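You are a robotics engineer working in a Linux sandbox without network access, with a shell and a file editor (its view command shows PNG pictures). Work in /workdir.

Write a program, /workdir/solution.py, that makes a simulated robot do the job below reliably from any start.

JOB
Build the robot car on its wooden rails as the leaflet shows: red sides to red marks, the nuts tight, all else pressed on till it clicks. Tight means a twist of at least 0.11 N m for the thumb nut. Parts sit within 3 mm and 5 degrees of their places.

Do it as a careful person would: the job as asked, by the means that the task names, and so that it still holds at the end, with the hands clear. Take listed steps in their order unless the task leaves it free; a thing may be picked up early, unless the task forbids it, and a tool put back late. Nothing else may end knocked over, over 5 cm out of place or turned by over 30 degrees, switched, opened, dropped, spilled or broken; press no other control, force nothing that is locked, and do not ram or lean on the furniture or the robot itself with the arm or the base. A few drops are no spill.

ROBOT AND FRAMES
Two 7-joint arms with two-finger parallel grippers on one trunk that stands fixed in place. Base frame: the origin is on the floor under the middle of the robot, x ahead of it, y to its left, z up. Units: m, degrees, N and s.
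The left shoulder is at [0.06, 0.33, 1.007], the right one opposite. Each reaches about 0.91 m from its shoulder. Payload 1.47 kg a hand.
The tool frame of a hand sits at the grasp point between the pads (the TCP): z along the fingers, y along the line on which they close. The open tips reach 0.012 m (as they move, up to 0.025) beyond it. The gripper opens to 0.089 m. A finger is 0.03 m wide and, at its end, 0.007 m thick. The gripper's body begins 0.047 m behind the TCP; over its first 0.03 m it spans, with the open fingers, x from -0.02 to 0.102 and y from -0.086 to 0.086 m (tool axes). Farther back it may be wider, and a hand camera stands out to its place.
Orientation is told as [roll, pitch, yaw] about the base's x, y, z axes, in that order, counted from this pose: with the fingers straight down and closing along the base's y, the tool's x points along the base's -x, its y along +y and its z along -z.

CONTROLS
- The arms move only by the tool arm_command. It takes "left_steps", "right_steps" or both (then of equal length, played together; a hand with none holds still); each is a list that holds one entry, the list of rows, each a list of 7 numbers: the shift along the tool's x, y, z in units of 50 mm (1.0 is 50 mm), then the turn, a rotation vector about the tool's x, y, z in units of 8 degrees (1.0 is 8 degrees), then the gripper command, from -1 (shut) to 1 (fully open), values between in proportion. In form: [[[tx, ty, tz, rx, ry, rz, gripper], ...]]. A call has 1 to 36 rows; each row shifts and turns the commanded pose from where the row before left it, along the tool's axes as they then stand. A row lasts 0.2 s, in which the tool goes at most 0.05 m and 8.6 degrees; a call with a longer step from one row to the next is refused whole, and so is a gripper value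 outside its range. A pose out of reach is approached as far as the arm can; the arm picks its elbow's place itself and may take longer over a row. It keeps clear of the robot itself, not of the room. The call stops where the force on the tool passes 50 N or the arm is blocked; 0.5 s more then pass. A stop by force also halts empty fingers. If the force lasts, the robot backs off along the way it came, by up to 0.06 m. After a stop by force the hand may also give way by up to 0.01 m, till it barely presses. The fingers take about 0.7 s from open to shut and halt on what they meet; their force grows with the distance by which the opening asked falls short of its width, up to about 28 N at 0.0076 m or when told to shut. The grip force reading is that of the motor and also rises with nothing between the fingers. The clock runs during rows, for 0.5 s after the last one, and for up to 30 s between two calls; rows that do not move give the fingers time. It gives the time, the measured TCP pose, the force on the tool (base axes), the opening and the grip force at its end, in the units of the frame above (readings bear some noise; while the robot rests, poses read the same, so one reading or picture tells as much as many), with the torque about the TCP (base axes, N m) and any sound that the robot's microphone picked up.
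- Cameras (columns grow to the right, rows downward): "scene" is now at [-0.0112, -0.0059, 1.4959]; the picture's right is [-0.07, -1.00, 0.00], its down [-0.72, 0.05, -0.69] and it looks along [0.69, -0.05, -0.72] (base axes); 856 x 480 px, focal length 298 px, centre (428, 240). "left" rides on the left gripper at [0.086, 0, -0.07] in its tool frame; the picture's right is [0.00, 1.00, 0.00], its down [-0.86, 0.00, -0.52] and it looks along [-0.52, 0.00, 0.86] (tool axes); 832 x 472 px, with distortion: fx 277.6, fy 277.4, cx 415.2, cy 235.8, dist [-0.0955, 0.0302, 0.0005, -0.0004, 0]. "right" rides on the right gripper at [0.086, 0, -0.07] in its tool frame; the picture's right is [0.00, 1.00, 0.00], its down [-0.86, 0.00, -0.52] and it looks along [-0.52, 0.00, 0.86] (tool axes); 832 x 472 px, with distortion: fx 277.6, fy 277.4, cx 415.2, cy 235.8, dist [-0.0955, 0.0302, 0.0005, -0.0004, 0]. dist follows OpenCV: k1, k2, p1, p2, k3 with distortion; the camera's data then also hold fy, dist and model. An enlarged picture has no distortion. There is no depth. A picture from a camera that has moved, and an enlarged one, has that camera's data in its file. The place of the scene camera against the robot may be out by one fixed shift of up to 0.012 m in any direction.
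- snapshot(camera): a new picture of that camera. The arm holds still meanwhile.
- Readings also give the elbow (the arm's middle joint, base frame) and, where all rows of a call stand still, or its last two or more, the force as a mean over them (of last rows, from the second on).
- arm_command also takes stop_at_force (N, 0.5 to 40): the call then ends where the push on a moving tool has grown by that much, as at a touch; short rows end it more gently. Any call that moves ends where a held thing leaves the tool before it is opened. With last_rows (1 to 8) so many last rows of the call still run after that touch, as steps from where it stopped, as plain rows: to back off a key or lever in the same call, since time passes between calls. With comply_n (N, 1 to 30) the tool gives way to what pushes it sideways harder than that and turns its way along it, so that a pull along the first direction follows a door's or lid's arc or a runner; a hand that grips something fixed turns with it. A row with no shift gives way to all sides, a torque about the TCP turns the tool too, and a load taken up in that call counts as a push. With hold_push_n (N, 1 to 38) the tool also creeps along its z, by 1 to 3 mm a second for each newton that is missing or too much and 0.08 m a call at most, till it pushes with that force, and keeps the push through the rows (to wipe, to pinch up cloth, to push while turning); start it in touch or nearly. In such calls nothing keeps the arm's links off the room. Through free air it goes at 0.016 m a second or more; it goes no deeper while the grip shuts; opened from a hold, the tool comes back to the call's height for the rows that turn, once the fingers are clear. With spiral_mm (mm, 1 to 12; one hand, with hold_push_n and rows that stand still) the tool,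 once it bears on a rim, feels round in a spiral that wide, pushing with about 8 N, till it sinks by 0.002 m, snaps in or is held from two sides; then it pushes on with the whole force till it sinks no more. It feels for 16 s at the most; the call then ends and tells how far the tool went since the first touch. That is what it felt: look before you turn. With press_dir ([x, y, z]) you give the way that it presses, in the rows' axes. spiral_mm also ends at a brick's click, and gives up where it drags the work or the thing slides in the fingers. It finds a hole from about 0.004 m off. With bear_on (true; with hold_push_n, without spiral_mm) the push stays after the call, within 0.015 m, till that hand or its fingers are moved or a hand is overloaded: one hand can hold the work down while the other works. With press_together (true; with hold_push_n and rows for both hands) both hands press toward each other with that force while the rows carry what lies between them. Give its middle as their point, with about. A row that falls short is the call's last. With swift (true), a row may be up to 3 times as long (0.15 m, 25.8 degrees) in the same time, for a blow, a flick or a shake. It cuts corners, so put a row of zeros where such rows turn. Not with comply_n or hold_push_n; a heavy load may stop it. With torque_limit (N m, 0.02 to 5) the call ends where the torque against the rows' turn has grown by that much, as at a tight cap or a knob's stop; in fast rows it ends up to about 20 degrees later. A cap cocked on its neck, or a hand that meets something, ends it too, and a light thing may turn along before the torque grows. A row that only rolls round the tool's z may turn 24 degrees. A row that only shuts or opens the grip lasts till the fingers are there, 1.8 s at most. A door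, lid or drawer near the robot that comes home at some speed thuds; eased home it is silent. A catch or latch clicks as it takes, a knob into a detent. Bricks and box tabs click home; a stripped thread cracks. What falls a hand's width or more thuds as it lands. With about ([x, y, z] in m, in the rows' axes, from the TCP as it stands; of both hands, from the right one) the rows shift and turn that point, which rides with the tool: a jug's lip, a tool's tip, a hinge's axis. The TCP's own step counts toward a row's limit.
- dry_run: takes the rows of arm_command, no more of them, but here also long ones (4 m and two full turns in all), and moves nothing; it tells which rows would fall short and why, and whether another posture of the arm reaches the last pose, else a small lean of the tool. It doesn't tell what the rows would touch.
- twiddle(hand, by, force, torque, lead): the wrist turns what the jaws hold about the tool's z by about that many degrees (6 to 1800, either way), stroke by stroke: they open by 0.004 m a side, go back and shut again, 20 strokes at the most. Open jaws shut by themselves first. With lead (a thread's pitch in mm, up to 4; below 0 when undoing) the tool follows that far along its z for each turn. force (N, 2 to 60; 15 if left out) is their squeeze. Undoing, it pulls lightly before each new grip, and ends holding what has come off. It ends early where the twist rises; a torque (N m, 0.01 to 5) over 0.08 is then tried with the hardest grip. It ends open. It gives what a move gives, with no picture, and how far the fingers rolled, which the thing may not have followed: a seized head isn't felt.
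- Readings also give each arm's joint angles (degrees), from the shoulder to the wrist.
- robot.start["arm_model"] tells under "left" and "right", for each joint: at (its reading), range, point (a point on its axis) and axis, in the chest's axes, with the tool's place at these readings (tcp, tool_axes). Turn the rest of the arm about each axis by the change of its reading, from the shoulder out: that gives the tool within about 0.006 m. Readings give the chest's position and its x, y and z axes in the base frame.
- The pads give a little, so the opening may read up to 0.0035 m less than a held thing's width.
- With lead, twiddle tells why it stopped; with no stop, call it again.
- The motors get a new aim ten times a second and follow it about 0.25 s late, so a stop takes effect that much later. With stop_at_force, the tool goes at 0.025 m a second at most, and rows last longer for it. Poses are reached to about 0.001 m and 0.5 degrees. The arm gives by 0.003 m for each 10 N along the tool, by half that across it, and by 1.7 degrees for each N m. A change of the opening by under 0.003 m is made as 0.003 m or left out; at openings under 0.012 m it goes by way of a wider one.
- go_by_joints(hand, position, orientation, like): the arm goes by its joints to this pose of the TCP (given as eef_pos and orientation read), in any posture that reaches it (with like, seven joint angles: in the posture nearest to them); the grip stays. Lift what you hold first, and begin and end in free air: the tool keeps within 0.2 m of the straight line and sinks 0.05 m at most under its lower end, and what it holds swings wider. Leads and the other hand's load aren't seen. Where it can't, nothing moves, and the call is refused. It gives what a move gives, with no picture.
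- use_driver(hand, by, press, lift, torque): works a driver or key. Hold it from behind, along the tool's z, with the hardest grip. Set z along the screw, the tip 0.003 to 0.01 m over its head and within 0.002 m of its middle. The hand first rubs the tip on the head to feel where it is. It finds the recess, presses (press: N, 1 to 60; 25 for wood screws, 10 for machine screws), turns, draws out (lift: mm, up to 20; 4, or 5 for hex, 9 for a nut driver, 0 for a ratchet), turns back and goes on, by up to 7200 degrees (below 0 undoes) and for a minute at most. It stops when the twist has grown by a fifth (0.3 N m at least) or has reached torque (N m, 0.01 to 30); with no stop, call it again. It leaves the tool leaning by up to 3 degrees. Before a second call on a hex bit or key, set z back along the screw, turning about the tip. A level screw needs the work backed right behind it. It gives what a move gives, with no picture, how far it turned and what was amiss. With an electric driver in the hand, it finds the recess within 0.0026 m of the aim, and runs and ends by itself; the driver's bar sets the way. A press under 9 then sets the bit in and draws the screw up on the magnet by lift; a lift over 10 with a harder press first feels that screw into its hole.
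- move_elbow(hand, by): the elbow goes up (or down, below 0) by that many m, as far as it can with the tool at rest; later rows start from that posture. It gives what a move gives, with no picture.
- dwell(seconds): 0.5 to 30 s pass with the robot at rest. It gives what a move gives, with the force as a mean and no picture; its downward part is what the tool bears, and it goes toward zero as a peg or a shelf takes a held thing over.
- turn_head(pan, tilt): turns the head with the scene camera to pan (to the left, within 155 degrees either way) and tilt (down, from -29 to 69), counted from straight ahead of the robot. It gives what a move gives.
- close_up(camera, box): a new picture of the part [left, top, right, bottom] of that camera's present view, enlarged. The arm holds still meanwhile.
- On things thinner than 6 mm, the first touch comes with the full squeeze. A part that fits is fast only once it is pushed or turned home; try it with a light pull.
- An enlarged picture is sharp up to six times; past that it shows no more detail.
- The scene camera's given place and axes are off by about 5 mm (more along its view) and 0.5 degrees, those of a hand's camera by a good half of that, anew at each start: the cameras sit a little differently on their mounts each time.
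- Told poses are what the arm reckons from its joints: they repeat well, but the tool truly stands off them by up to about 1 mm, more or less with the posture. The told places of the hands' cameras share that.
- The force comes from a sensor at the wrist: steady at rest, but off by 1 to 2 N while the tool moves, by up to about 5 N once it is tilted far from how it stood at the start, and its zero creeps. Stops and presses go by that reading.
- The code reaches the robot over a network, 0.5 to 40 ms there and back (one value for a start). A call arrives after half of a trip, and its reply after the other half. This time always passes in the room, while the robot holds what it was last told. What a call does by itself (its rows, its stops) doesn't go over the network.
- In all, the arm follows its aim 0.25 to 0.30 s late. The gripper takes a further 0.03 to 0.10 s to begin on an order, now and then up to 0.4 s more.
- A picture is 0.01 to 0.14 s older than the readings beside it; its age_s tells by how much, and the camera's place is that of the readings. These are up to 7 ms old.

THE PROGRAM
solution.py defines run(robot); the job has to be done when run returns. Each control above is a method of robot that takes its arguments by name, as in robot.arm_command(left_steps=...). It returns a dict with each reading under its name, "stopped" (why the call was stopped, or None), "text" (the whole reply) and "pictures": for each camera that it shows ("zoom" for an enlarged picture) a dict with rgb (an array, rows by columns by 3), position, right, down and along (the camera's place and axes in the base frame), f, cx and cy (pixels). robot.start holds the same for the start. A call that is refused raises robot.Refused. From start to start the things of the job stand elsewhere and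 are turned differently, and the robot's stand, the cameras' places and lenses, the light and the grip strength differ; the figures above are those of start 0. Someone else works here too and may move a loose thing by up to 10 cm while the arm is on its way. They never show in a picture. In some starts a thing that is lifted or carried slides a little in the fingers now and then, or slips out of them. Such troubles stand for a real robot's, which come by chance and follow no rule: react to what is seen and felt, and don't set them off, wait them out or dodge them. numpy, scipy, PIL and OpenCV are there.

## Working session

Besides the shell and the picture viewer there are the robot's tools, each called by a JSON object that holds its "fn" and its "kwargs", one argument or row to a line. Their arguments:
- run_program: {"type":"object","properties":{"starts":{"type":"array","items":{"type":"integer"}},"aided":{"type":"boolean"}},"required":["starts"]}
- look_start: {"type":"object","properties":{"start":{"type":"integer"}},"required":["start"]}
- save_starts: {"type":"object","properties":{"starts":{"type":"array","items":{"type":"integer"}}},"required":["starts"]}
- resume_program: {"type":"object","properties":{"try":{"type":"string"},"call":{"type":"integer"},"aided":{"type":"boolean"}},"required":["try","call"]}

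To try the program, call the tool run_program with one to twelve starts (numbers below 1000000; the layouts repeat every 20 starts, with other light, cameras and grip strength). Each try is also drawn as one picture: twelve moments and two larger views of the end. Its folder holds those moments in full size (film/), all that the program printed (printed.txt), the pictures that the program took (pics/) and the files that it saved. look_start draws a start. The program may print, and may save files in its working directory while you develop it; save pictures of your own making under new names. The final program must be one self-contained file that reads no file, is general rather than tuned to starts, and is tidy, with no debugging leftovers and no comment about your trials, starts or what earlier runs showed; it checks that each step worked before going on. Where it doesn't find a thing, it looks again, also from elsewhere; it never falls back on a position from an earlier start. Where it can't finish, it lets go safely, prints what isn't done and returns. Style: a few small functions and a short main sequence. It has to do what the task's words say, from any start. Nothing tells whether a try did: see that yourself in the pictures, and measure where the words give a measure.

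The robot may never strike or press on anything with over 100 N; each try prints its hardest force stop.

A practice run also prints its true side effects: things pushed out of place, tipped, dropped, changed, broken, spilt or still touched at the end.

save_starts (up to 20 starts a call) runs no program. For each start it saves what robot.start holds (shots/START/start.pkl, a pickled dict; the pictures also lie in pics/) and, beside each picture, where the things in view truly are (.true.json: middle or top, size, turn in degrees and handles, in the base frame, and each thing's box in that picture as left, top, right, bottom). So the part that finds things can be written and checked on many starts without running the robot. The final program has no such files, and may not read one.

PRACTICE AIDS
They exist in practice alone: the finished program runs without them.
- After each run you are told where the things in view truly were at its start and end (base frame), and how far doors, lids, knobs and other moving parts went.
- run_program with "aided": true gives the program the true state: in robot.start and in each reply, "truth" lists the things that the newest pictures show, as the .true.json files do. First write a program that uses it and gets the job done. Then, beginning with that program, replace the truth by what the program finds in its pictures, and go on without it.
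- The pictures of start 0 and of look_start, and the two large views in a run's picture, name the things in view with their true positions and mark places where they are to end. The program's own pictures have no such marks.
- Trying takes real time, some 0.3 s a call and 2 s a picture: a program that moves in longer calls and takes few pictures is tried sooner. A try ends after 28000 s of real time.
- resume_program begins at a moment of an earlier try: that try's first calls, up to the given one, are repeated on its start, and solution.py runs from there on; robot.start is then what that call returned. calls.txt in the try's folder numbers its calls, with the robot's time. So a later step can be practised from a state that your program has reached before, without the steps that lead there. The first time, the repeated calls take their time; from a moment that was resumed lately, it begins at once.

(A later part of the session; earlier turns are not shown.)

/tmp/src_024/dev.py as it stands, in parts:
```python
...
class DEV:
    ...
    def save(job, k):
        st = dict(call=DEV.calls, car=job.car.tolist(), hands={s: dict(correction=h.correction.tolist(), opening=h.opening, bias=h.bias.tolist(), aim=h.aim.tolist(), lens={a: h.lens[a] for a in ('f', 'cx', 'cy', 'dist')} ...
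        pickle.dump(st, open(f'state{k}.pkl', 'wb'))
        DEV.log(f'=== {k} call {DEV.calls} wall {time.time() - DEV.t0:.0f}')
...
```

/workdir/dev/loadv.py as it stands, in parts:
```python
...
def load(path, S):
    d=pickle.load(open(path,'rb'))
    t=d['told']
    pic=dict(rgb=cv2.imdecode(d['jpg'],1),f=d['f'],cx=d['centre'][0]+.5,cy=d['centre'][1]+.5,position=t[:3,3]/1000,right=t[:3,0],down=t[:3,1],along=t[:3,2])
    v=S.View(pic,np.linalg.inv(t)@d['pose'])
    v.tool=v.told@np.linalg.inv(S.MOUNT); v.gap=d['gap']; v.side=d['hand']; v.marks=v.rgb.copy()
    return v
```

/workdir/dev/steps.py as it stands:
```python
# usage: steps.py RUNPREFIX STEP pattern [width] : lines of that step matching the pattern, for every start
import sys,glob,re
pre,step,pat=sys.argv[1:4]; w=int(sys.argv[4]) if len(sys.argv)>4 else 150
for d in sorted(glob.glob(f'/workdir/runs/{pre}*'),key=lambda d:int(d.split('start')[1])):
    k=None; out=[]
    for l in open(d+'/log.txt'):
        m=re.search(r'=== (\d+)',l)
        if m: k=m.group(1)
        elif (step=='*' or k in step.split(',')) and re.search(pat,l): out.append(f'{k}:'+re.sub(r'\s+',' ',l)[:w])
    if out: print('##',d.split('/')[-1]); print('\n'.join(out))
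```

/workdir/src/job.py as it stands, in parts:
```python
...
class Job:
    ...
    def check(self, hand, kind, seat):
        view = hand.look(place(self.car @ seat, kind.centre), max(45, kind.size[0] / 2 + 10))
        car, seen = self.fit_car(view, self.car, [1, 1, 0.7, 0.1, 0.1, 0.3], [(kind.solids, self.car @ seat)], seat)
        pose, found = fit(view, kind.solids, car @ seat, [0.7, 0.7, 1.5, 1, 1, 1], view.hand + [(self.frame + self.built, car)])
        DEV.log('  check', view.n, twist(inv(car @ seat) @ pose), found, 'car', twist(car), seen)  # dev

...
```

{"fn": "run_program", "kwargs": {
  "starts": [8,9,11,12,13,14,15,16,17,18],
  "aided": true
}}

```text
start 8: the program ran to its end; ended at 273 s after 216 calls; force stops 0; side effects: none; picture: runs/025_start8/film.png
truly, at the start (base frame, m): gear motor middle [0.607, 0.085, 0.762], turned 177.0 degrees; gear motor middle [0.606, -0.195, 0.762], turned 3.0 degrees; long spacer middle [0.712, 0.08, 0.769], turned -90.0 degrees; long spacer middle [0.712, -0.19, 0.769], turned -90.0 degrees; long spacer middle [0.712, 0.13, 0.769], turned -90.0 degrees; long spacer middle [0.712, -0.24, 0.769], turned -90.0 degrees; upper deck middle [0.774, 0.235, 0.77], turned -90.0 degrees; motor strap middle [0.587, 0.15, 0.763], turned -90.0 degrees; motor strap middle [0.587, -0.26, 0.763], turned -90.0 degrees; green power pack middle [0.652, -0.27, 0.765], turned -90.0 degrees; motor driver unit middle [0.652, 0.16, 0.764], turned -90.0 degrees; headlight bar middle [0.586, -0.355, 0.764], turned -90.0 degrees; thumb nut middle [0.747, -0.32, 0.757], turned -90.0 degrees; thumb nut middle [0.747, -0.37, 0.757], turned -90.0 degrees; thumb nut middle [0.697, -0.32, 0.757], turned -90.0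 degrees; thumb nut middle [0.697, -0.37, 0.757], turned -90.0 degrees
truly, at the end (base frame, m): gear motor middle [0.754, -0.016, 0.795], turned -123.0 degrees; gear motor middle [0.754, -0.095, 0.795], turned -58.0 degrees; long spacer middle [0.712, 0.08, 0.769], turned -90.0 degrees; long spacer middle [0.714, -0.193, 0.774], turned -93.0 degrees; long spacer middle [0.712, 0.13, 0.769], turned -90.0 degrees; long spacer middle [0.712, -0.24, 0.769], turned -90.0 degrees; upper deck middle [0.774, 0.235, 0.77], turned -90.0 degrees; motor strap middle [0.717, 0.02, 0.763], turned -88.0 degrees; motor strap middle [0.587, -0.26, 0.763], turned -90.0 degrees; green power pack middle [0.652, -0.27, 0.765], turned -90.0 degrees; motor driver unit middle [0.666, -0.033, 0.8], turned -90.0 degrees; headlight bar middle [0.586, -0.355, 0.764], turned -90.0 degrees; thumb nut middle [0.747, -0.32, 0.757], turned -90.0 degrees; thumb nut middle [0.747, -0.37, 0.757], turned -90.0 degrees; thumb nut middle [0.697, -0.32, 0.757], turned -90.0 degrees; thumb nut middle [0.697, -0.37, 0.757], turned -90.0 degrees

start 9: the program crashed; ended at 324 s after 209 calls; force stops 0; side effects: none; picture: runs/025_start9/film.png
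truly, at the start (base frame, m): gear motor middle [0.607, 0.085, 0.762], turned 177.0 degrees; gear motor middle [0.606, -0.195, 0.762], turned 3.0 degrees; long spacer middle [0.712, 0.08, 0.769], turned -90.0 degrees; long spacer middle [0.712, -0.19, 0.769], turned -90.0 degrees; long spacer middle [0.712, 0.13, 0.769], turned -90.0 degrees; long spacer middle [0.712, -0.24, 0.769], turned -90.0 degrees; upper deck middle [0.774, 0.235, 0.77], turned -90.0 degrees; motor strap middle [0.587, 0.15, 0.763], turned -90.0 degrees; motor strap middle [0.587, -0.26, 0.763], turned -90.0 degrees; green power pack middle [0.652, -0.27, 0.765], turned -90.0 degrees; motor driver unit middle [0.652, 0.16, 0.764], turned -90.0 degrees; headlight bar middle [0.586, -0.355, 0.764], turned -90.0 degrees; thumb nut middle [0.747, -0.32, 0.757], turned -90.0 degrees; thumb nut middle [0.747, -0.37, 0.757], turned -90.0 degrees; thumb nut middle [0.697, -0.32, 0.757], turned -90.0 degrees; thumb nut middle [0.697, -0.37, 0.757], turned -90.0 degrees
truly, at the end (base frame, m): gear motor middle [0.755, -0.016, 0.795], turned -123.0 degrees; gear motor middle [0.755, -0.095, 0.795], turned -58.0 degrees; long spacer middle [0.713, 0.079, 0.769], turned -90.0 degrees; long spacer middle [0.713, -0.191, 0.769], turned -90.0 degrees; long spacer middle [0.8, -0.017, 0.802], turned -90.0 degrees; long spacer middle [0.713, -0.241, 0.769], turned -90.0 degrees; upper deck middle [0.774, 0.235, 0.77], turned -90.0 degrees; motor strap middle [0.758, -0.021, 0.798], turned -90.0 degrees; motor strap middle [0.758, -0.091, 0.798], turned -90.0 degrees; green power pack middle [0.702, -0.056, 0.799], turned -90.0 degrees; motor driver unit middle [0.667, -0.056, 0.799], turned -90.0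 degrees; headlight bar middle [0.635, -0.056, 0.798], turned -90.0 degrees; thumb nut middle [0.748, -0.32, 0.757], turned -90.0 degrees; thumb nut middle [0.748, -0.37, 0.757], turned -90.0 degrees; thumb nut middle [0.698, -0.32, 0.757], turned -90.0 degrees; thumb nut middle [0.698, -0.37, 0.757], turned -90.0 degrees
Traceback (most recent call last):
  File "solution.py", line 911, in do
    hand, pose = self.find(kind, np.sign(seat[1, 3]))
                 ~~~~~~~~~^^^^^^^^^^^^^^^^^^^^^^^^^^^
  File "solution.py", line 747, in find
    for hand, pose in self.candidates(kind, side):
                      ~~~~~~~~~~~~~~~^^^^^^^^^^^^
  File "solution.py", line 729, in candidates
    for score, pose in locate(self.survey(hand, aside), kind, self.mat):
                              ~~~~~~~~~~~^^^^^^^^^^^^^
  File "solution.py", line 685, in survey
    self.park(hand, aside)
    ~~~~~~~~~^^^^^^^^^^^^^
  File "solution.py", line 681, in park
    hand.go(at_height(hand.aim, max(hand.aim[2, 3], pose[2, 3] - 70)), pose, settle=1)
    ~~~~~~~^^^^^^^^^^^^^^^^^^^^^^^^^^^^^^^^^^^^^^^^^^^^^^^^^^^^^^^^^^^^^^^^^^^^^^^^^^^
  File "solution.py", line 585, in go
    raise Trouble(reply['stopped'] or f'the {self.name} arm does not reach that far')
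<run_path>.Trouble: the left arm does not reach that far

During handling of the above exception, another exception occurred:

Traceback (most recent call last):
  File "solution.py", line 998, in run
    if DEV.hook: return DEV.hook(job)
                        ~~~~~~~~^^^^^
  File "solution.py", line 1021, in hook
    DEV.save(job, k); job.do(kind, seat)
                      ~~~~~~^^^^^^^^^^^^
  File "solution.py", line 932, in do
    self.find_car(self.hands.values())
    ~~~~~~~~~~~~~^^^^^^^^^^^^^^^^^^^^^
  File "solution.py", line 711, in find_car
    view, things = self.survey(hand, aside), [(self.frame + self.built, np.eye(4))]
                   ~~~~~~~~~~~^^^^^^^^^^^^^
  File "solution.py", line 685, in survey
    self.park(hand, aside)
    ~~~~~~~~~^^^^^^^^^^^^^
  File "solution.py", line 681, in park
    hand.go(at_height(hand.aim, max(hand.aim[2, 3], pose[2, 3] - 70)), pose, settle=1)
    ~~~~~~~^^^^^^^^^^^^^^^^^^^^^^^^^^^^^^^^^^^^^^^^^^^^^^^^^^^^^^^^^^^^^^^^^^^^^^^^^^^
  File "solution.py", line 585, in go
    raise Trouble(reply['stopped'] or f'the {self.name} arm does not reach that far')
<run_path>.Trouble: the left arm does not reach that far

start 11: the program ran to its end; ended at 365 s after 282 calls; force stops 0; side effects: none; picture: runs/025_start11/film.png
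truly, at the start (base frame, m): gear motor middle [0.607, 0.085, 0.762], turned 177.0 degrees; gear motor middle [0.606, -0.195, 0.762], turned 3.0 degrees; long spacer middle [0.712, 0.08, 0.769], turned -90.0 degrees; long spacer middle [0.712, -0.19, 0.769], turned -90.0 degrees; long spacer middle [0.712, 0.13, 0.769], turned -90.0 degrees; long spacer middle [0.712, -0.24, 0.769], turned -90.0 degrees; upper deck middle [0.774, 0.235, 0.77], turned -90.0 degrees; motor strap middle [0.587, 0.15, 0.763], turned -90.0 degrees; motor strap middle [0.587, -0.26, 0.763], turned -90.0 degrees; green power pack middle [0.652, -0.27, 0.765], turned -90.0 degrees; motor driver unit middle [0.652, 0.16, 0.764], turned -90.0 degrees; headlight bar middle [0.586, -0.355, 0.764], turned -90.0 degrees; thumb nut middle [0.747, -0.32, 0.757], turned -90.0 degrees; thumb nut middle [0.747, -0.37, 0.757], turned -90.0 degrees; thumb nut middle [0.697, -0.32, 0.757], turned -90.0 degrees; thumb nut middle [0.697, -0.37, 0.757], turned -90.0 degrees
truly, at the end (base frame, m): gear motor middle [0.754, -0.015, 0.795], turned -123.0 degrees; gear motor middle [0.754, -0.096, 0.795], turned -54.0 degrees; long spacer middle [0.727, 0.057, 0.769], turned -88.0 degrees; long spacer middle [0.713, -0.19, 0.769], turned -90.0 degrees; long spacer middle [0.713, 0.13, 0.769], turned -90.0 degrees; long spacer middle [0.712, -0.217, 0.757], turned 166.0 degrees; upper deck middle [0.774, 0.235, 0.77], turned -90.0 degrees; motor strap middle [0.757, -0.02, 0.798], turned -90.0 degrees; motor strap middle [0.757, -0.09, 0.798], turned -90.0 degrees; green power pack middle [0.701, -0.055, 0.799], turned -90.0 degrees; motor driver unit middle [0.663, -0.037, 0.798], turned -89.0 degrees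; headlight bar middle [0.586, -0.355, 0.764], turned -90.0 degrees; thumb nut middle [0.747, -0.32, 0.757], turned -90.0 degrees; thumb nut middle [0.747, -0.37, 0.757], turned -90.0 degrees; thumb nut middle [0.697, -0.32, 0.757], turned -90.0 degrees; thumb nut middle [0.697, -0.37, 0.757], turned -90.0 degrees

start 12: the program ran to its end; ended at 487 s after 362 calls; force stops 0; side effects: none; picture: runs/025_start12/film.png
truly, at the start (base frame, m): gear motor middle [0.607, 0.085, 0.762], turned 177.0 degrees; gear motor middle [0.606, -0.195, 0.762], turned 3.0 degrees; long spacer middle [0.712, 0.08, 0.769], turned -90.0 degrees; long spacer middle [0.712, -0.19, 0.769], turned -90.0 degrees; long spacer middle [0.712, 0.13, 0.769], turned -90.0 degrees; long spacer middle [0.712, -0.24, 0.769], turned -90.0 degrees; upper deck middle [0.774, 0.235, 0.77], turned -90.0 degrees; motor strap middle [0.587, 0.15, 0.763], turned -90.0 degrees; motor strap middle [0.587, -0.26, 0.763], turned -90.0 degrees; green power pack middle [0.652, -0.27, 0.765], turned -90.0 degrees; motor driver unit middle [0.652, 0.16, 0.764], turned -90.0 degrees; headlight bar middle [0.586, -0.355, 0.764], turned -90.0 degrees; thumb nut middle [0.747, -0.32, 0.757], turned -90.0 degrees; thumb nut middle [0.747, -0.37, 0.757], turned -90.0 degrees; thumb nut middle [0.697, -0.32, 0.757], turned -90.0 degrees; thumb nut middle [0.697, -0.37, 0.757], turned -90.0 degrees
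truly, at the end (base frame, m): gear motor middle [0.755, -0.016, 0.795], turned -123.0 degrees; gear motor middle [0.755, -0.096, 0.795], turned -58.0 degrees; long spacer middle [0.8, -0.018, 0.802], turned -96.0 degrees; long spacer middle [0.713, -0.19, 0.769], turned -90.0 degrees; long spacer middle [0.674, 0.071, 0.757], turned -156.0 degrees; long spacer middle [0.8, -0.094, 0.802], turned -89.0 degrees; upper deck middle [0.739, 0.036, 0.794], turned -76.0 degrees; motor strap middle [0.758, -0.021, 0.798], turned -90.0 degrees; motor strap middle [0.758, -0.091, 0.798], turned -90.0 degrees; green power pack middle [0.702, -0.056, 0.8], turned -90.0 degrees; motor driver unit middle [0.667, -0.056, 0.799], turned -90.0 degrees; headlight bar middle [0.635, -0.056, 0.798], turned -90.0 degrees; thumb nut middle [0.707, -0.204, 0.757], turned -91.0 degrees; thumb nut middle [0.84, -0.026, 0.757], turned -2.0 degrees; thumb nut middle [0.698, -0.32, 0.757], turned -90.0 degrees; thumb nut middle [0.698, -0.37, 0.757], turned -90.0 degrees

start 13: the program crashed; ended at 79 s after 56 calls; force stops 0; side effects: none; picture: runs/025_start13/film.png
truly, at the start (base frame, m): gear motor middle [0.606, 0.085, 0.762], turned 177.0 degrees; gear motor middle [0.606, -0.195, 0.762], turned 3.0 degrees; long spacer middle [0.712, 0.08, 0.769], turned -90.0 degrees; long spacer middle [0.712, -0.19, 0.769], turned -90.0 degrees; long spacer middle [0.712, 0.13, 0.769], turned -90.0 degrees; long spacer middle [0.712, -0.24, 0.769], turned -90.0 degrees; upper deck middle [0.774, 0.235, 0.77], turned -90.0 degrees; motor strap middle [0.587, 0.15, 0.763], turned -90.0 degrees; motor strap middle [0.587, -0.26, 0.763], turned -90.0 degrees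; green power pack middle [0.652, -0.27, 0.765], turned -90.0 degrees; motor driver unit middle [0.652, 0.16, 0.764], turned -90.0 degrees; headlight bar middle [0.586, -0.355, 0.764], turned -90.0 degrees; thumb nut middle [0.747, -0.32, 0.757], turned -90.0 degrees; thumb nut middle [0.747, -0.37, 0.757], turned -90.0 degrees; thumb nut middle [0.697, -0.32, 0.757], turned -90.0 degrees; thumb nut middle [0.697, -0.37, 0.757], turned -90.0 degrees
truly, at the end (base frame, m): gear motor middle [0.641, 0.023, 0.762], turned 178.0 degrees; gear motor middle [0.607, -0.195, 0.762], turned 3.0 degrees; long spacer middle [0.712, 0.08, 0.769], turned -90.0 degrees; long spacer middle [0.712, -0.19, 0.769], turned -90.0 degrees; long spacer middle [0.712, 0.13, 0.769], turned -90.0 degrees; long spacer middle [0.712, -0.24, 0.769], turned -90.0 degrees; upper deck middle [0.774, 0.235, 0.77], turned -90.0 degrees; motor strap middle [0.587, 0.15, 0.763], turned -90.0 degrees; motor strap middle [0.587, -0.26, 0.763], turned -90.0 degrees; green power pack middle [0.652, -0.27, 0.765], turned -90.0 degrees; motor driver unit middle [0.652, 0.16, 0.764], turned -90.0 degrees; headlight bar middle [0.586, -0.355, 0.764], turned -90.0 degrees; thumb nut middle [0.747, -0.32, 0.757], turned -90.0 degrees; thumb nut middle [0.747, -0.37, 0.757], turned -90.0 degrees; thumb nut middle [0.697, -0.32, 0.757], turned -90.0 degrees; thumb nut middle [0.697, -0.37, 0.757], turned -90.0 degrees
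Traceback (most recent call last):
  File "solution.py", line 998, in run
    if DEV.hook: return DEV.hook(job)
                        ~~~~~~~~^^^^^
  File "solution.py", line 1021, in hook
    DEV.save(job, k); job.do(kind, seat)
                      ~~~~~~^^^^^^^^^^^^
  File "solution.py", line 933, in do
    raise Trouble('too many attempts')
<run_path>.Trouble: too many attempts

start 14: the program crashed; ended at 124 s after 86 calls; force stops 0; side effects: rv chassis is still touched; picture: runs/025_start14/film.png
truly, at the start (base frame, m): gear motor middle [0.607, 0.085, 0.762], turned 177.0 degrees; gear motor middle [0.606, -0.195, 0.762], turned 3.0 degrees; long spacer middle [0.712, 0.08, 0.769], turned -90.0 degrees; long spacer middle [0.712, -0.19, 0.769], turned -90.0 degrees; long spacer middle [0.712, 0.13, 0.769], turned -90.0 degrees; long spacer middle [0.712, -0.24, 0.769], turned -90.0 degrees; upper deck middle [0.774, 0.235, 0.77], turned -90.0 degrees; motor strap middle [0.587, 0.15, 0.763], turned -90.0 degrees; motor strap middle [0.587, -0.26, 0.763], turned -90.0 degrees; green power pack middle [0.652, -0.27, 0.765], turned -90.0 degrees; motor driver unit middle [0.652, 0.16, 0.764], turned -90.0 degrees; headlight bar middle [0.586, -0.355, 0.764], turned -90.0 degrees; thumb nut middle [0.747, -0.32, 0.757], turned -90.0 degrees; thumb nut middle [0.747, -0.37, 0.757], turned -90.0 degrees; thumb nut middle [0.697, -0.32, 0.757], turned -90.0 degrees; thumb nut middle [0.697, -0.37, 0.757], turned -90.0 degrees
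truly, at the end (base frame, m): gear motor middle [0.753, -0.016, 0.795], turned -114.0 degrees; gear motor middle [0.675, -0.135, 0.762], turned -37.0 degrees; long spacer middle [0.712, 0.08, 0.769], turned -90.0 degrees; long spacer middle [0.712, -0.19, 0.769], turned -90.0 degrees; long spacer middle [0.712, 0.13, 0.769], turned -90.0 degrees; long spacer middle [0.712, -0.24, 0.769], turned -90.0 degrees; upper deck middle [0.774, 0.235, 0.77], turned -90.0 degrees; motor strap middle [0.587, 0.15, 0.763], turned -90.0 degrees; motor strap middle [0.587, -0.26, 0.763], turned -90.0 degrees; green power pack middle [0.652, -0.27, 0.765], turned -90.0 degrees; motor driver unit middle [0.652, 0.16, 0.763], turned -90.0 degrees; headlight bar middle [0.586, -0.355, 0.764], turned -90.0 degrees; thumb nut middle [0.747, -0.32, 0.757], turned -90.0 degrees; thumb nut middle [0.747, -0.37, 0.757], turned -90.0 degrees; thumb nut middle [0.697, -0.32, 0.757], turned -90.0 degrees; thumb nut middle [0.697, -0.37, 0.757], turned -90.0 degrees
Traceback (most recent call last):
  File "solution.py", line 998, in run
    if DEV.hook: return DEV.hook(job)
                        ~~~~~~~~^^^^^
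  File "solution.py", line 1021, in hook
    DEV.save(job, k); job.do(kind, seat)
                      ~~~~~~^^^^^^^^^^^^
  File "solution.py", line 933, in do
    raise Trouble('too many attempts')
<run_path>.Trouble: too many attempts

start 15: the program ran to its end; ended at 278 s after 224 calls; force stops 1, the hardest at 50 N; side effects: none; picture: runs/025_start15/film.png
truly, at the start (base frame, m): gear motor middle [0.606, 0.085, 0.762], turned 177.0 degrees; gear motor middle [0.606, -0.195, 0.762], turned 3.0 degrees; long spacer middle [0.712, 0.08, 0.769], turned -90.0 degrees; long spacer middle [0.712, -0.19, 0.769], turned -90.0 degrees; long spacer middle [0.712, 0.13, 0.769], turned -90.0 degrees; long spacer middle [0.712, -0.24, 0.769], turned -90.0 degrees; upper deck middle [0.774, 0.235, 0.77], turned -90.0 degrees; motor strap middle [0.587, 0.15, 0.763], turned -90.0 degrees; motor strap middle [0.587, -0.26, 0.763], turned -90.0 degrees; green power pack middle [0.652, -0.27, 0.765], turned -90.0 degrees; motor driver unit middle [0.652, 0.16, 0.764], turned -90.0 degrees; headlight bar middle [0.586, -0.355, 0.764], turned -90.0 degrees; thumb nut middle [0.747, -0.32, 0.757], turned -90.0 degrees; thumb nut middle [0.747, -0.37, 0.757], turned -90.0 degrees; thumb nut middle [0.697, -0.32, 0.757], turned -90.0 degrees; thumb nut middle [0.697, -0.37, 0.757], turned -90.0 degrees
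truly, at the end (base frame, m): gear motor middle [0.754, -0.016, 0.795], turned -123.0 degrees; gear motor middle [0.754, -0.096, 0.795], turned -58.0 degrees; long spacer middle [0.712, 0.08, 0.769], turned -90.0 degrees; long spacer middle [0.712, -0.19, 0.769], turned -90.0 degrees; long spacer middle [0.712, 0.13, 0.769], turned -90.0 degrees; long spacer middle [0.712, -0.24, 0.769], turned -90.0 degrees; upper deck middle [0.761, 0.156, 0.791], turned -89.0 degrees; motor strap middle [0.757, -0.021, 0.798], turned -90.0 degrees; motor strap middle [0.725, -0.132, 0.766], turned -90.0 degrees; green power pack middle [0.652, -0.27, 0.765], turned -90.0 degrees; motor driver unit middle [0.652, 0.16, 0.764], turned -90.0 degrees; headlight bar middle [0.586, -0.355, 0.764], turned -90.0 degrees; thumb nut middle [0.747, -0.32, 0.757], turned -90.0 degrees; thumb nut middle [0.782, -0.348, 0.757], turned -166.0 degrees; thumb nut middle [0.697, -0.32, 0.757], turned -90.0 degrees; thumb nut middle [0.697, -0.37, 0.757], turned -90.0 degrees

start 16: the program ran to its end; ended at 219 s after 193 calls; force stops 0; side effects: none; picture: runs/025_start16/film.png
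truly, at the start (base frame, m): gear motor middle [0.607, 0.085, 0.762], turned 177.0 degrees; gear motor middle [0.606, -0.195, 0.762], turned 3.0 degrees; long spacer middle [0.712, 0.08, 0.769], turned -90.0 degrees; long spacer middle [0.712, -0.19, 0.769], turned -90.0 degrees; long spacer middle [0.712, 0.13, 0.769], turned -90.0 degrees; long spacer middle [0.712, -0.24, 0.769], turned -90.0 degrees; upper deck middle [0.774, 0.235, 0.77], turned -90.0 degrees; motor strap middle [0.587, 0.15, 0.763], turned -90.0 degrees; motor strap middle [0.587, -0.26, 0.763], turned -90.0 degrees; green power pack middle [0.652, -0.27, 0.765], turned -90.0 degrees; motor driver unit middle [0.652, 0.16, 0.764], turned -90.0 degrees; headlight bar middle [0.586, -0.355, 0.764], turned -90.0 degrees; thumb nut middle [0.747, -0.32, 0.757], turned -90.0 degrees; thumb nut middle [0.747, -0.37, 0.757], turned -90.0 degrees; thumb nut middle [0.697, -0.32, 0.757], turned -90.0 degrees; thumb nut middle [0.697, -0.37, 0.757], turned -90.0 degrees
truly, at the end (base frame, m): gear motor middle [0.754, -0.015, 0.795], turned -125.0 degrees; gear motor middle [0.711, -0.126, 0.762], turned 3.0 degrees; long spacer middle [0.69, -0.188, 0.757], turned -98.0 degrees; long spacer middle [0.712, 0.13, 0.769], turned -90.0 degrees; long spacer middle [0.712, -0.24, 0.769], turned -84.0 degrees; upper deck middle [0.727, 0.067, 0.796], turned -81.0 degrees; motor strap middle [0.587, 0.15, 0.763], turned -90.0 degrees; motor strap middle [0.587, -0.26, 0.763], turned -90.0 degrees; green power pack middle [0.652, -0.27, 0.765], turned -90.0 degrees; motor driver unit middle [0.652, 0.16, 0.764], turned -90.0 degrees; headlight bar middle [0.605, -0.31, 0.757], turned -94.0 degrees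; thumb nut middle [0.747, -0.32, 0.757], turned -90.0 degrees; thumb nut middle [0.686, -0.151, 0.757], turned -90.0 degrees; thumb nut middle [0.697, -0.32, 0.757], turned -90.0 degrees; thumb nut middle [0.697, -0.37, 0.757], turned -90.0 degrees; grey receiver unit middle [0.612, 0.24, 0.761], turned -90.0 degrees

start 17: the program ran to its end; ended at 308 s after 259 calls; force stops 0; side effects: none; picture: runs/025_start17/film.png
truly, at the start (base frame, m): gear motor middle [0.606, 0.085, 0.762], turned 177.0 degrees; gear motor middle [0.606, -0.195, 0.762], turned 3.0 degrees; long spacer middle [0.712, 0.08, 0.769], turned -90.0 degrees; long spacer middle [0.712, -0.19, 0.769], turned -90.0 degrees; long spacer middle [0.712, 0.13, 0.769], turned -90.0 degrees; long spacer middle [0.712, -0.24, 0.769], turned -90.0 degrees; upper deck middle [0.774, 0.235, 0.77], turned -90.0 degrees; motor strap middle [0.587, 0.15, 0.763], turned -90.0 degrees; motor strap middle [0.587, -0.26, 0.763], turned -90.0 degrees; green power pack middle [0.652, -0.27, 0.765], turned -90.0 degrees; motor driver unit middle [0.652, 0.16, 0.764], turned -90.0 degrees; headlight bar middle [0.586, -0.355, 0.764], turned -90.0 degrees; thumb nut middle [0.747, -0.32, 0.757], turned -90.0 degrees; thumb nut middle [0.747, -0.37, 0.757], turned -90.0 degrees; thumb nut middle [0.697, -0.32, 0.757], turned -90.0 degrees; thumb nut middle [0.697, -0.37, 0.757], turned -90.0 degrees
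truly, at the end (base frame, m): gear motor middle [0.754, -0.015, 0.795], turned -122.0 degrees; gear motor middle [0.754, -0.095, 0.795], turned -56.0 degrees; long spacer middle [0.697, 0.049, 0.769], turned -89.0 degrees; long spacer middle [0.712, -0.19, 0.769], turned -90.0 degrees; long spacer middle [0.712, 0.13, 0.769], turned -92.0 degrees; long spacer middle [0.679, -0.197, 0.757], turned -114.0 degrees; upper deck middle [0.774, 0.235, 0.77], turned -90.0 degrees; motor strap middle [0.757, -0.02, 0.798], turned -90.0 degrees; motor strap middle [0.757, -0.09, 0.798], turned -90.0 degrees; green power pack middle [0.711, -0.056, 0.806], turned -100.0 degrees; motor driver unit middle [0.652, 0.16, 0.764], turned -90.0 degrees; headlight bar middle [0.586, -0.355, 0.764], turned -90.0 degrees; thumb nut middle [0.747, -0.32, 0.757], turned -90.0 degrees; thumb nut middle [0.74, -0.342, 0.757], turned -89.0 degrees; thumb nut middle [0.697, -0.32, 0.757], turned -90.0 degrees; thumb nut middle [0.697, -0.37, 0.757], turned -90.0 degrees

start 18: the program crashed; ended at 77 s after 53 calls; force stops 0; side effects: rv motor l is still touched; picture: runs/025_start18/film.png
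truly, at the start (base frame, m): gear motor middle [0.607, 0.085, 0.762], turned 177.0 degrees; gear motor middle [0.606, -0.195, 0.762], turned 3.0 degrees; long spacer middle [0.712, 0.08, 0.769], turned -90.0 degrees; long spacer middle [0.712, -0.19, 0.769], turned -90.0 degrees; long spacer middle [0.712, 0.13, 0.769], turned -90.0 degrees; long spacer middle [0.712, -0.24, 0.769], turned -90.0 degrees; upper deck middle [0.774, 0.235, 0.77], turned -90.0 degrees; motor strap middle [0.587, 0.15, 0.763], turned -90.0 degrees; motor strap middle [0.587, -0.26, 0.763], turned -90.0 degrees; green power pack middle [0.652, -0.27, 0.765], turned -90.0 degrees; motor driver unit middle [0.652, 0.16, 0.764], turned -90.0 degrees; headlight bar middle [0.586, -0.355, 0.764], turned -90.0 degrees; thumb nut middle [0.747, -0.32, 0.757], turned -90.0 degrees; thumb nut middle [0.747, -0.37, 0.757], turned -90.0 degrees; thumb nut middle [0.697, -0.32, 0.757], turned -90.0 degrees; thumb nut middle [0.697, -0.37, 0.757], turned -90.0 degrees
truly, at the end (base frame, m): gear motor middle [0.747, -0.08, 0.855], turned -27.0 degrees; gear motor middle [0.754, -0.025, 0.795], turned 66.0 degrees; long spacer middle [0.712, 0.08, 0.769], turned -90.0 degrees; long spacer middle [0.712, -0.19, 0.769], turned -90.0 degrees; long spacer middle [0.712, 0.13, 0.769], turned -90.0 degrees; long spacer middle [0.712, -0.24, 0.769], turned -90.0 degrees; upper deck middle [0.774, 0.235, 0.77], turned -90.0 degrees; motor strap middle [0.587, 0.15, 0.763], turned -90.0 degrees; motor strap middle [0.587, -0.26, 0.763], turned -90.0 degrees; green power pack middle [0.652, -0.27, 0.765], turned -90.0 degrees; motor driver unit middle [0.652, 0.16, 0.764], turned -90.0 degrees; headlight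 bar middle [0.586, -0.355, 0.764], turned -90.0 degrees; thumb nut middle [0.747, -0.32, 0.757], turned -90.0 degrees; thumb nut middle [0.747, -0.37, 0.757], turned -90.0 degrees; thumb nut middle [0.697, -0.32, 0.757], turned -90.0 degrees; thumb nut middle [0.697, -0.37, 0.757], turned -90.0 degrees
Traceback (most recent call last):
  File "solution.py", line 998, in run
    if DEV.hook: return DEV.hook(job)
                        ~~~~~~~~^^^^^
  File "solution.py", line 1021, in hook
    DEV.save(job, k); job.do(kind, seat)
                      ~~~~~~^^^^^^^^^^^^
  File "solution.py", line 913, in do
    held = self.line_up(hand, kind, held, seat)
  File "solution.py", line 805, in line_up
    self.travel(hand, lifted(near, rise), stride=30, settle=2)
    ~~~~~~~~~~~^^^^^^^^^^^^^^^^^^^^^^^^^^^^^^^^^^^^^^^^^^^^^^^
  File "solution.py", line 672, in travel
    hand.go(at_height(hand.aim, max(height, hand.aim[2, 3])), at_height(pose, height), pose, **options)
    ~~~~~~~^^^^^^^^^^^^^^^^^^^^^^^^^^^^^^^^^^^^^^^^^^^^^^^^^^^^^^^^^^^^^^^^^^^^^^^^^^^^^^^^^^^^^^^^^^^^
  File "solution.py", line 585, in go
    raise Trouble(reply['stopped'] or f'the {self.name} arm does not reach that far')
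<run_path>.Trouble: the left arm does not reach that far
```

```bash
cd /workdir && python3 dev/steps.py 025 '*' 'DROP|TROUBLE|left the' 150 | sed 's/from \[[^]]*\]//' | cut -c1-130
```

```text
## 025_start8
2:[121] DROP 2 strap cut 13 16  to [717. 20. 763.] {'yaw': -88.0, 'tilt': 0} 
17:[150] DROP 17 antenna cut 5 8  to [ 802.55 -269.72 800.7 ] [] 
18:[181] DROP 18 left wheel cut 8 11  to [769.18 31.95 722.97] [] 
8:[206] DROP 8 spacer cut 1 4  to [ 714. -193. 775.] {'yaw': -92.0, 'tilt': 12} 
19:[238] DROP 19 right wheel cut 10 12  to [ 767.7 -144.56 706.35] [] 
5:[266] DROP 5 motor driver cut 14 17  to [666. -33. 800.] {'yaw': -90.0, 'tilt': 36} 
## 025_start9
1:[70] TROUBLE right motor the right motor has moved 
8:[323] TROUBLE spacer the left arm does not reach that far 
## 025_start11
5:[222] DROP 5 motor driver cut 14 17  to [663. -37. 798.] {'yaw': -89.0, 'tilt': 10} 
8:[247] DROP 8 spacer cut 4 7  to [ 712. -217. 757.] {'yaw': 166.0, 'tilt': 90} 
19:[278] DROP 19 right wheel cut 10 12  to [ 770.89 -144.82 708.24] [] 
11:[302] DROP 11 upper deck cut 1 4  to [774. 235. 770.] {'yaw': -90.0, 'tilt': 0} 
7:[326] DROP 7 spacer cut 5 8  to [727. 57. 769.] {'yaw': -88.0, 'tilt': 0} 
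18:[358] DROP 18 left wheel cut 11 12  to [769.36 31.23 707. ] [] 
## 025_start12
8:[300] TROUBLE spacer the left arm does not reach that far 
9:[353] DROP 9 spacer cut 8 11  to [690. 51. 769.] {'yaw': -90.0, 'tilt': 0} 
11:[379] DROP 11 upper deck cut 14 17  to [739. 36. 794.] {'yaw': -76.0, 'tilt': 30} 
12:[412] DROP 12 thumb nut cut 19 22  to [840. -26. 757.] {'yaw': -2.0, 'tilt': 180} 
12:[415] TROUBLE the left arm does not reach that far 
15:[438] DROP 15 thumb nut cut 10 13  to [ 707. -204. 757.] {'yaw': -91.0, 'tilt': 0} 
17:[466] DROP 17 antenna cut 15 18  to [780.78 -75.07 801.79] [] 
14:[487] TROUBLE the left arm does not reach that far 
## 025_start13
0:[37] TROUBLE left motor the left motor has moved 
0:[50] TROUBLE left motor stopped in row 4 (left hand): the force on the tool changed by as much as was asked; the commanded pose 
0:[64] TROUBLE left motor stopped in row 4 (left hand): the force on the tool changed by as much as was asked; the commanded pose 
0:[77] TROUBLE left motor stopped in row 4 (left hand): the force on the tool changed by as much as was asked; the commanded pose 
## 025_start14
0:[38] TROUBLE left motor the left motor has moved 
1:[84] TROUBLE right motor stopped in row 5 (right hand): the force on the tool changed by as much as was asked; the commanded pos
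1:[97] TROUBLE right motor stopped in row 7 (right hand): the force on the tool changed by as much as was asked; the commanded pos
1:[110] TROUBLE right motor stopped in row 7 (right hand): the force on the tool changed by as much as was asked; the commanded po
1:[124] TROUBLE right motor stopped in row 5 (right hand): the force on the tool changed by as much as was asked; the commanded po
## 025_start15
3:[151] DROP 3 strap cut 13 16  to [ 725. -132. 766.] {'yaw': 96.0, 'tilt': 90} 
16:[178] DROP 16 receiver cut 11 14  to [675.84 54.47 785.94] [] 
19:[209] DROP 19 right wheel cut 4 7  to [ 781.41 -173.46 770.43] [] 
11:[236] DROP 11 upper deck cut 9 12  to [762. 148. 791.] {'yaw': -88.0, 'tilt': 40} 
9:[250] TROUBLE stopped in row 4 (left hand): the force on the tool changed by as much as was asked; the commanded pose now lies o
13:[271] DROP 13 thumb nut cut 6 9  to [ 782. -348. 757.] {'yaw': -166.0, 'tilt': 180} 
## 025_start16
1:[84] DROP 1 right motor cut 10 13  to [ 711. -126. 762.] {'yaw': 3.0, 'tilt': 90} 
10:[108] DROP 10 spacer cut 2 5  to [ 690. -188. 757.] {'yaw': -98.0, 'tilt': 90} 
15:[134] DROP 15 thumb nut cut 16 19  to [ 686. -151. 757.] {'yaw': -90.0, 'tilt': 0} 
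6:[163] DROP 6 headlight bar cut 6 9  to [ 605. -310. 757.] {'yaw': -94.0, 'tilt': 90} 
11:[189] DROP 11 upper deck cut 12 15  to [727. 67. 796.] {'yaw': -81.0, 'tilt': 26} 
8:[212] DROP 8 spacer cut 3 6  to [ 712. -240. 769.] {'yaw': -84.0, 'tilt': 0} 
## 025_start17
4:[178] DROP 4 power pack cut 15 17  to [711. -56. 806.] {'yaw': -100.0, 'tilt': 58} 
19:[209] DROP 19 right wheel cut 5 8  to [ 768.32 -142.98 771.16] [] 
10:[233] DROP 10 spacer cut 5 8  to [ 679. -197. 757.] {'yaw': -114.0, 'tilt': 90} 
9:[257] DROP 9 spacer cut 5 8  to [697. 49. 769.] {'yaw': -89.0, 'tilt': 0} 
15:[280] DROP 15 thumb nut cut 5 8  to [ 740. -342. 757.] {'yaw': -89.0, 'tilt': 0} 
7:[302] DROP 7 spacer cut 1 4  to [712. 130. 769.] {'yaw': -92.0, 'tilt': 0} 
## 025_start18
1:[77] TROUBLE right motor the left arm does not reach that far 
```

```bash
cd /workdir && cat > dev/dropmont.py <<'E'
import sys,glob,pickle,cv2,numpy as np
from PIL import Image,ImageDraw
ims=[]
for f in sorted(glob.glob(f'/workdir/runs/{sys.argv[1]}*/drop*.pkl')):
    r=pickle.load(open(f,'rb')); d=f.rsplit('/',1)[0]
    n=(r['close'] or r['zoom'])[0]
    im=Image.fromarray(cv2.imdecode(pickle.load(open(f'{d}/v{n:03d}.pkl','rb'))['jpg'],1)).crop((150,0,682,472)).resize((266,236),Image.LANCZOS)
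    ImageDraw.Draw(im).text((3,3),d.split('start')[1]+':'+str(r['k'])+' '+r['kind'],fill=(255,255,255)); ims.append(im)
W=Image.new('RGB',(266*7,236*((len(ims)+6)//7)))
for k,i in enumerate(ims): W.paste(i,((k%7)*266,(k//7)*236))
W.save('/tmp/m.png')
E
python3 dev/dropmont.py 025
```

```text
(no output)
```

View /tmp/m.png

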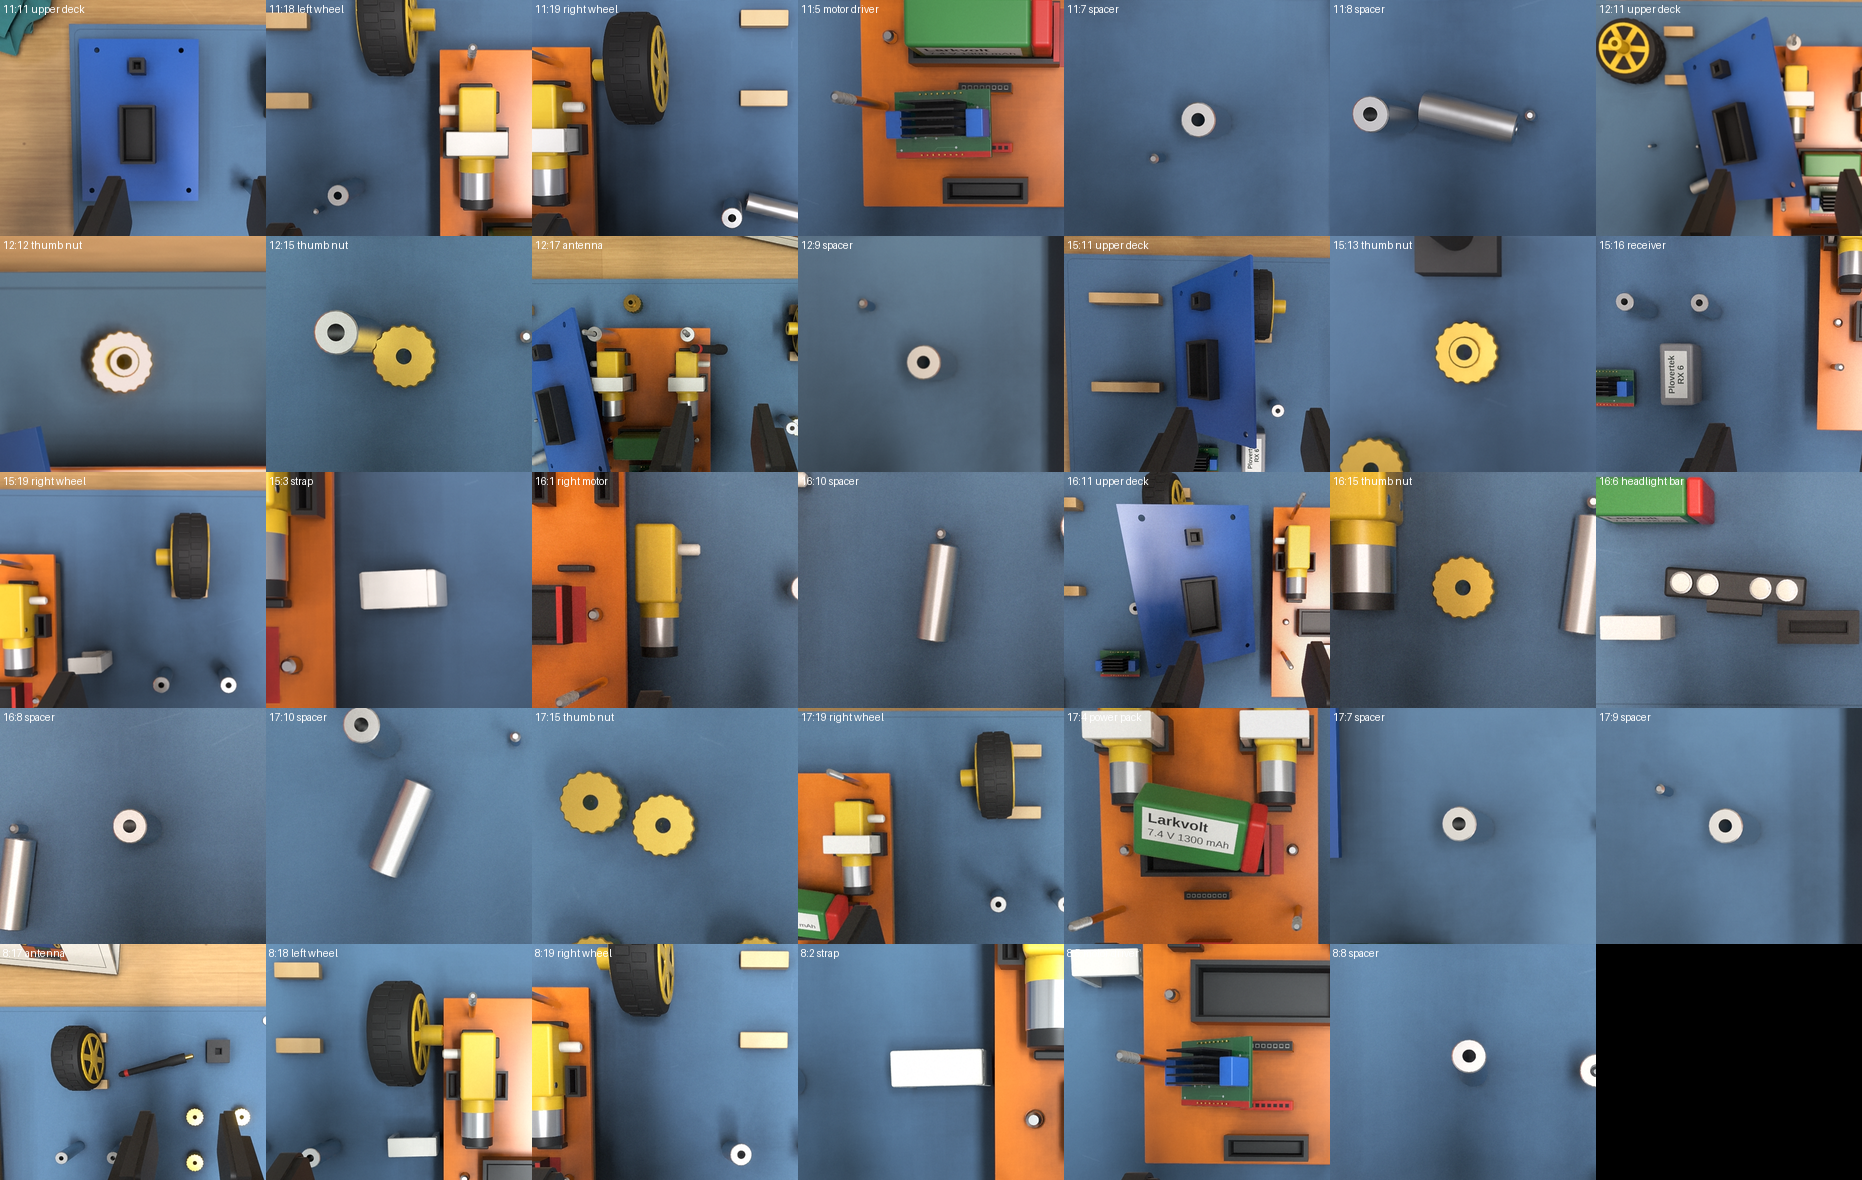

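```bash
cd /workdir
python3 - <<'E'
import pickle,glob,numpy as np
np.set_printoptions(precision=3,suppress=True,linewidth=200)
s=pickle.load(open(sorted(glob.glob('shots/*/start.pkl'))[0],'rb'))
for h in ('left','right'):
    m=s['arm_model'][h]; print(h, m.keys())
    for k in range(7): print(m['at'][k],m['range'][k],np.array(m['point'][k]),np.array(m['axis'][k]))
    print(m['tcp'],m['tool_axes'])
    P=np.array(m['point']); print(np.linalg.norm(np.diff(np.vstack([P,m['tcp']]),axis=0),axis=1))
E
python3 dev/steps.py 025_start9 '1,8' 'look|reach|find' 330 | head -12
```

```text
left dict_keys(['at', 'range', 'point', 'axis', 'slides', 'tcp', 'tool_axes'])
39.01 [-175.0, 175.0] [0.06 0.33 0.  ] [ 0.  0. -1.]
-16.1 [-116.0, 118.0] [0.06 0.33 0.  ] [0.629 0.777 0.   ]
-14.72 [-175.0, 175.0] [-0.003  0.381  0.281] [ 0.215 -0.174 -0.961]
124.29 [-3.0, 181.0] [0.043 0.361 0.296] [ 0.419  0.905 -0.07 ]
-4.29 [-175.0, 175.0] [0.359 0.212 0.259] [-0.85   0.418  0.32 ]
71.41 [-95.0, 178.0] [0.359 0.212 0.259] [0.442 0.897 0.001]
-153.8 [-175.0, 175.0] [0.427 0.178 0.162] [ 0.001 -0.001  1.   ]
[0.427, 0.1783, 0.0124] [[-1.0, 0.0004, 0.0008], [0.0004, 1.0, 0.001], [-0.0008, 0.001, -1.0]]
[0.    0.293 0.052 0.351 0.    0.123 0.15 ]
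right dict_keys(['at', 'range', 'point', 'axis', 'slides', 'tcp', 'tool_axes'])
76.37 [-175.0, 175.0] [ 0.06 -0.33  0.  ] [0. 0. 1.]
-39.09 [-116.0, 118.0] [ 0.06 -0.33  0.  ] [-0.972  0.236  0.   ]
-42.38 [-175.0, 175.0] [ 0.017 -0.51   0.227] [-0.149 -0.613  0.776]
120.58 [-3.0, 181.0] [ 0.058 -0.489  0.252] [-0.595  0.682  0.425]
-25.2 [-175.0, 175.0] [ 0.338 -0.29   0.324] [0.756 0.655 0.006]
90.45 [-95.0, 178.0] [ 0.338 -0.29   0.324] [-0.655  0.756 -0.001]
-139.1 [-175.0, 175.0] [ 0.395 -0.24   0.227] [-0.001 -0.002 -1.   ]
[0.3953, -0.2402, 0.0772] [[-1.0, 0.0, 0.0007], [0.0, 1.0, -0.0017], [-0.0007, -0.0017, -1.0]]
[0.    0.293 0.052 0.351 0.    0.123 0.15 ]
## 025_start9
1:[62] find right motor 1.19(622,-191,-2) 
1:[68] look 16 [ 620.66 -191.5 750.1 -0.01 -0.02 -0.18] 1.0 
1:[70] look 17 [ 620.66 -191.5 750.1 0. 0. -0.18] 0.0 
1:[75] find right motor 1.20(669,-168,-8) 
1:[81] look 21 [ 667.81 -168.57 750.28 -0. -0.02 -8.04] 0.99 
1:[83] look 22 [ 667.38 -168.46 750.11 -0. -0.01 -8.07] 0.99 
8:[323] l {} [796.53 -16.9 946.66] F [ 0.4 -0.4 -0.2] T [0.05 0.05 0.02] gap 18.8 {'left hand out of reach, approached as far as the arm can': 'row 2 (row 2: the arm is stretched; short by 0.021 m and 0.0 degrees)'} 
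8:[323] TROUBLE spacer the left arm does not reach that far 
8:[324] l {} [794.63 -16.5 957.16] F [ 0.5 -0.4 -0.1] T [0.04 0.03 0.02] gap 18.8 {'left hand out of reach, approached as far as the arm can': 'row 1 (row 1: the arm is stretched; short by 0.011 m and 0.0 degrees)'} 
```

```bash
cd /workdir && cat > dev/dv.py <<'E'
# usage: dv.py out cols scale RUN_start:k:which ...  which in z0 z1 c0 c1 a0 a1 b0 b1
import sys,pickle,cv2
from PIL import Image
ims=[]
for a in sys.argv[4:]:
    d,k,w=a.split(':'); r=pickle.load(open(f'/workdir/runs/{d}/drop{k}.pkl','rb'))
    n=r[dict(z='zoom',c='close',a='after',b='before')[w[0]]][int(w[1])]
    im=Image.fromarray(cv2.imdecode(pickle.load(open(f'/workdir/runs/{d}/v{n:03d}.pkl','rb'))['jpg'],1))
    ims.append(im if w[0] in 'ab' else im.crop((180,0,652,472)))
cols,sc=int(sys.argv[2]),float(sys.argv[3])
w,h=int(max(i.width for i in ims)*sc),int(max(i.height for i in ims)*sc)
W=Image.new('RGB',(w*cols,h*((len(ims)+cols-1)//cols)))
for k,i in enumerate(ims): W.paste(i.resize((int(i.width*sc),int(i.height*sc)),Image.LANCZOS),((k%cols)*w,(k//cols)*h))
W.save(sys.argv[1])
E
python3 dev/dv.py /tmp/m.png 4 1 025_start16:6:c0 025_start8:17:z1 025_start15:13:z0 025_start15:13:z1 025_start8:5:z0 025_start8:5:z1 025_start17:4:z0 025_start16:1:z1;  python3 dev/dv.py /tmp/m2.png 2 1 025_start16:6:a0 025_start16:6:a1
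```

```text
(no output)
```

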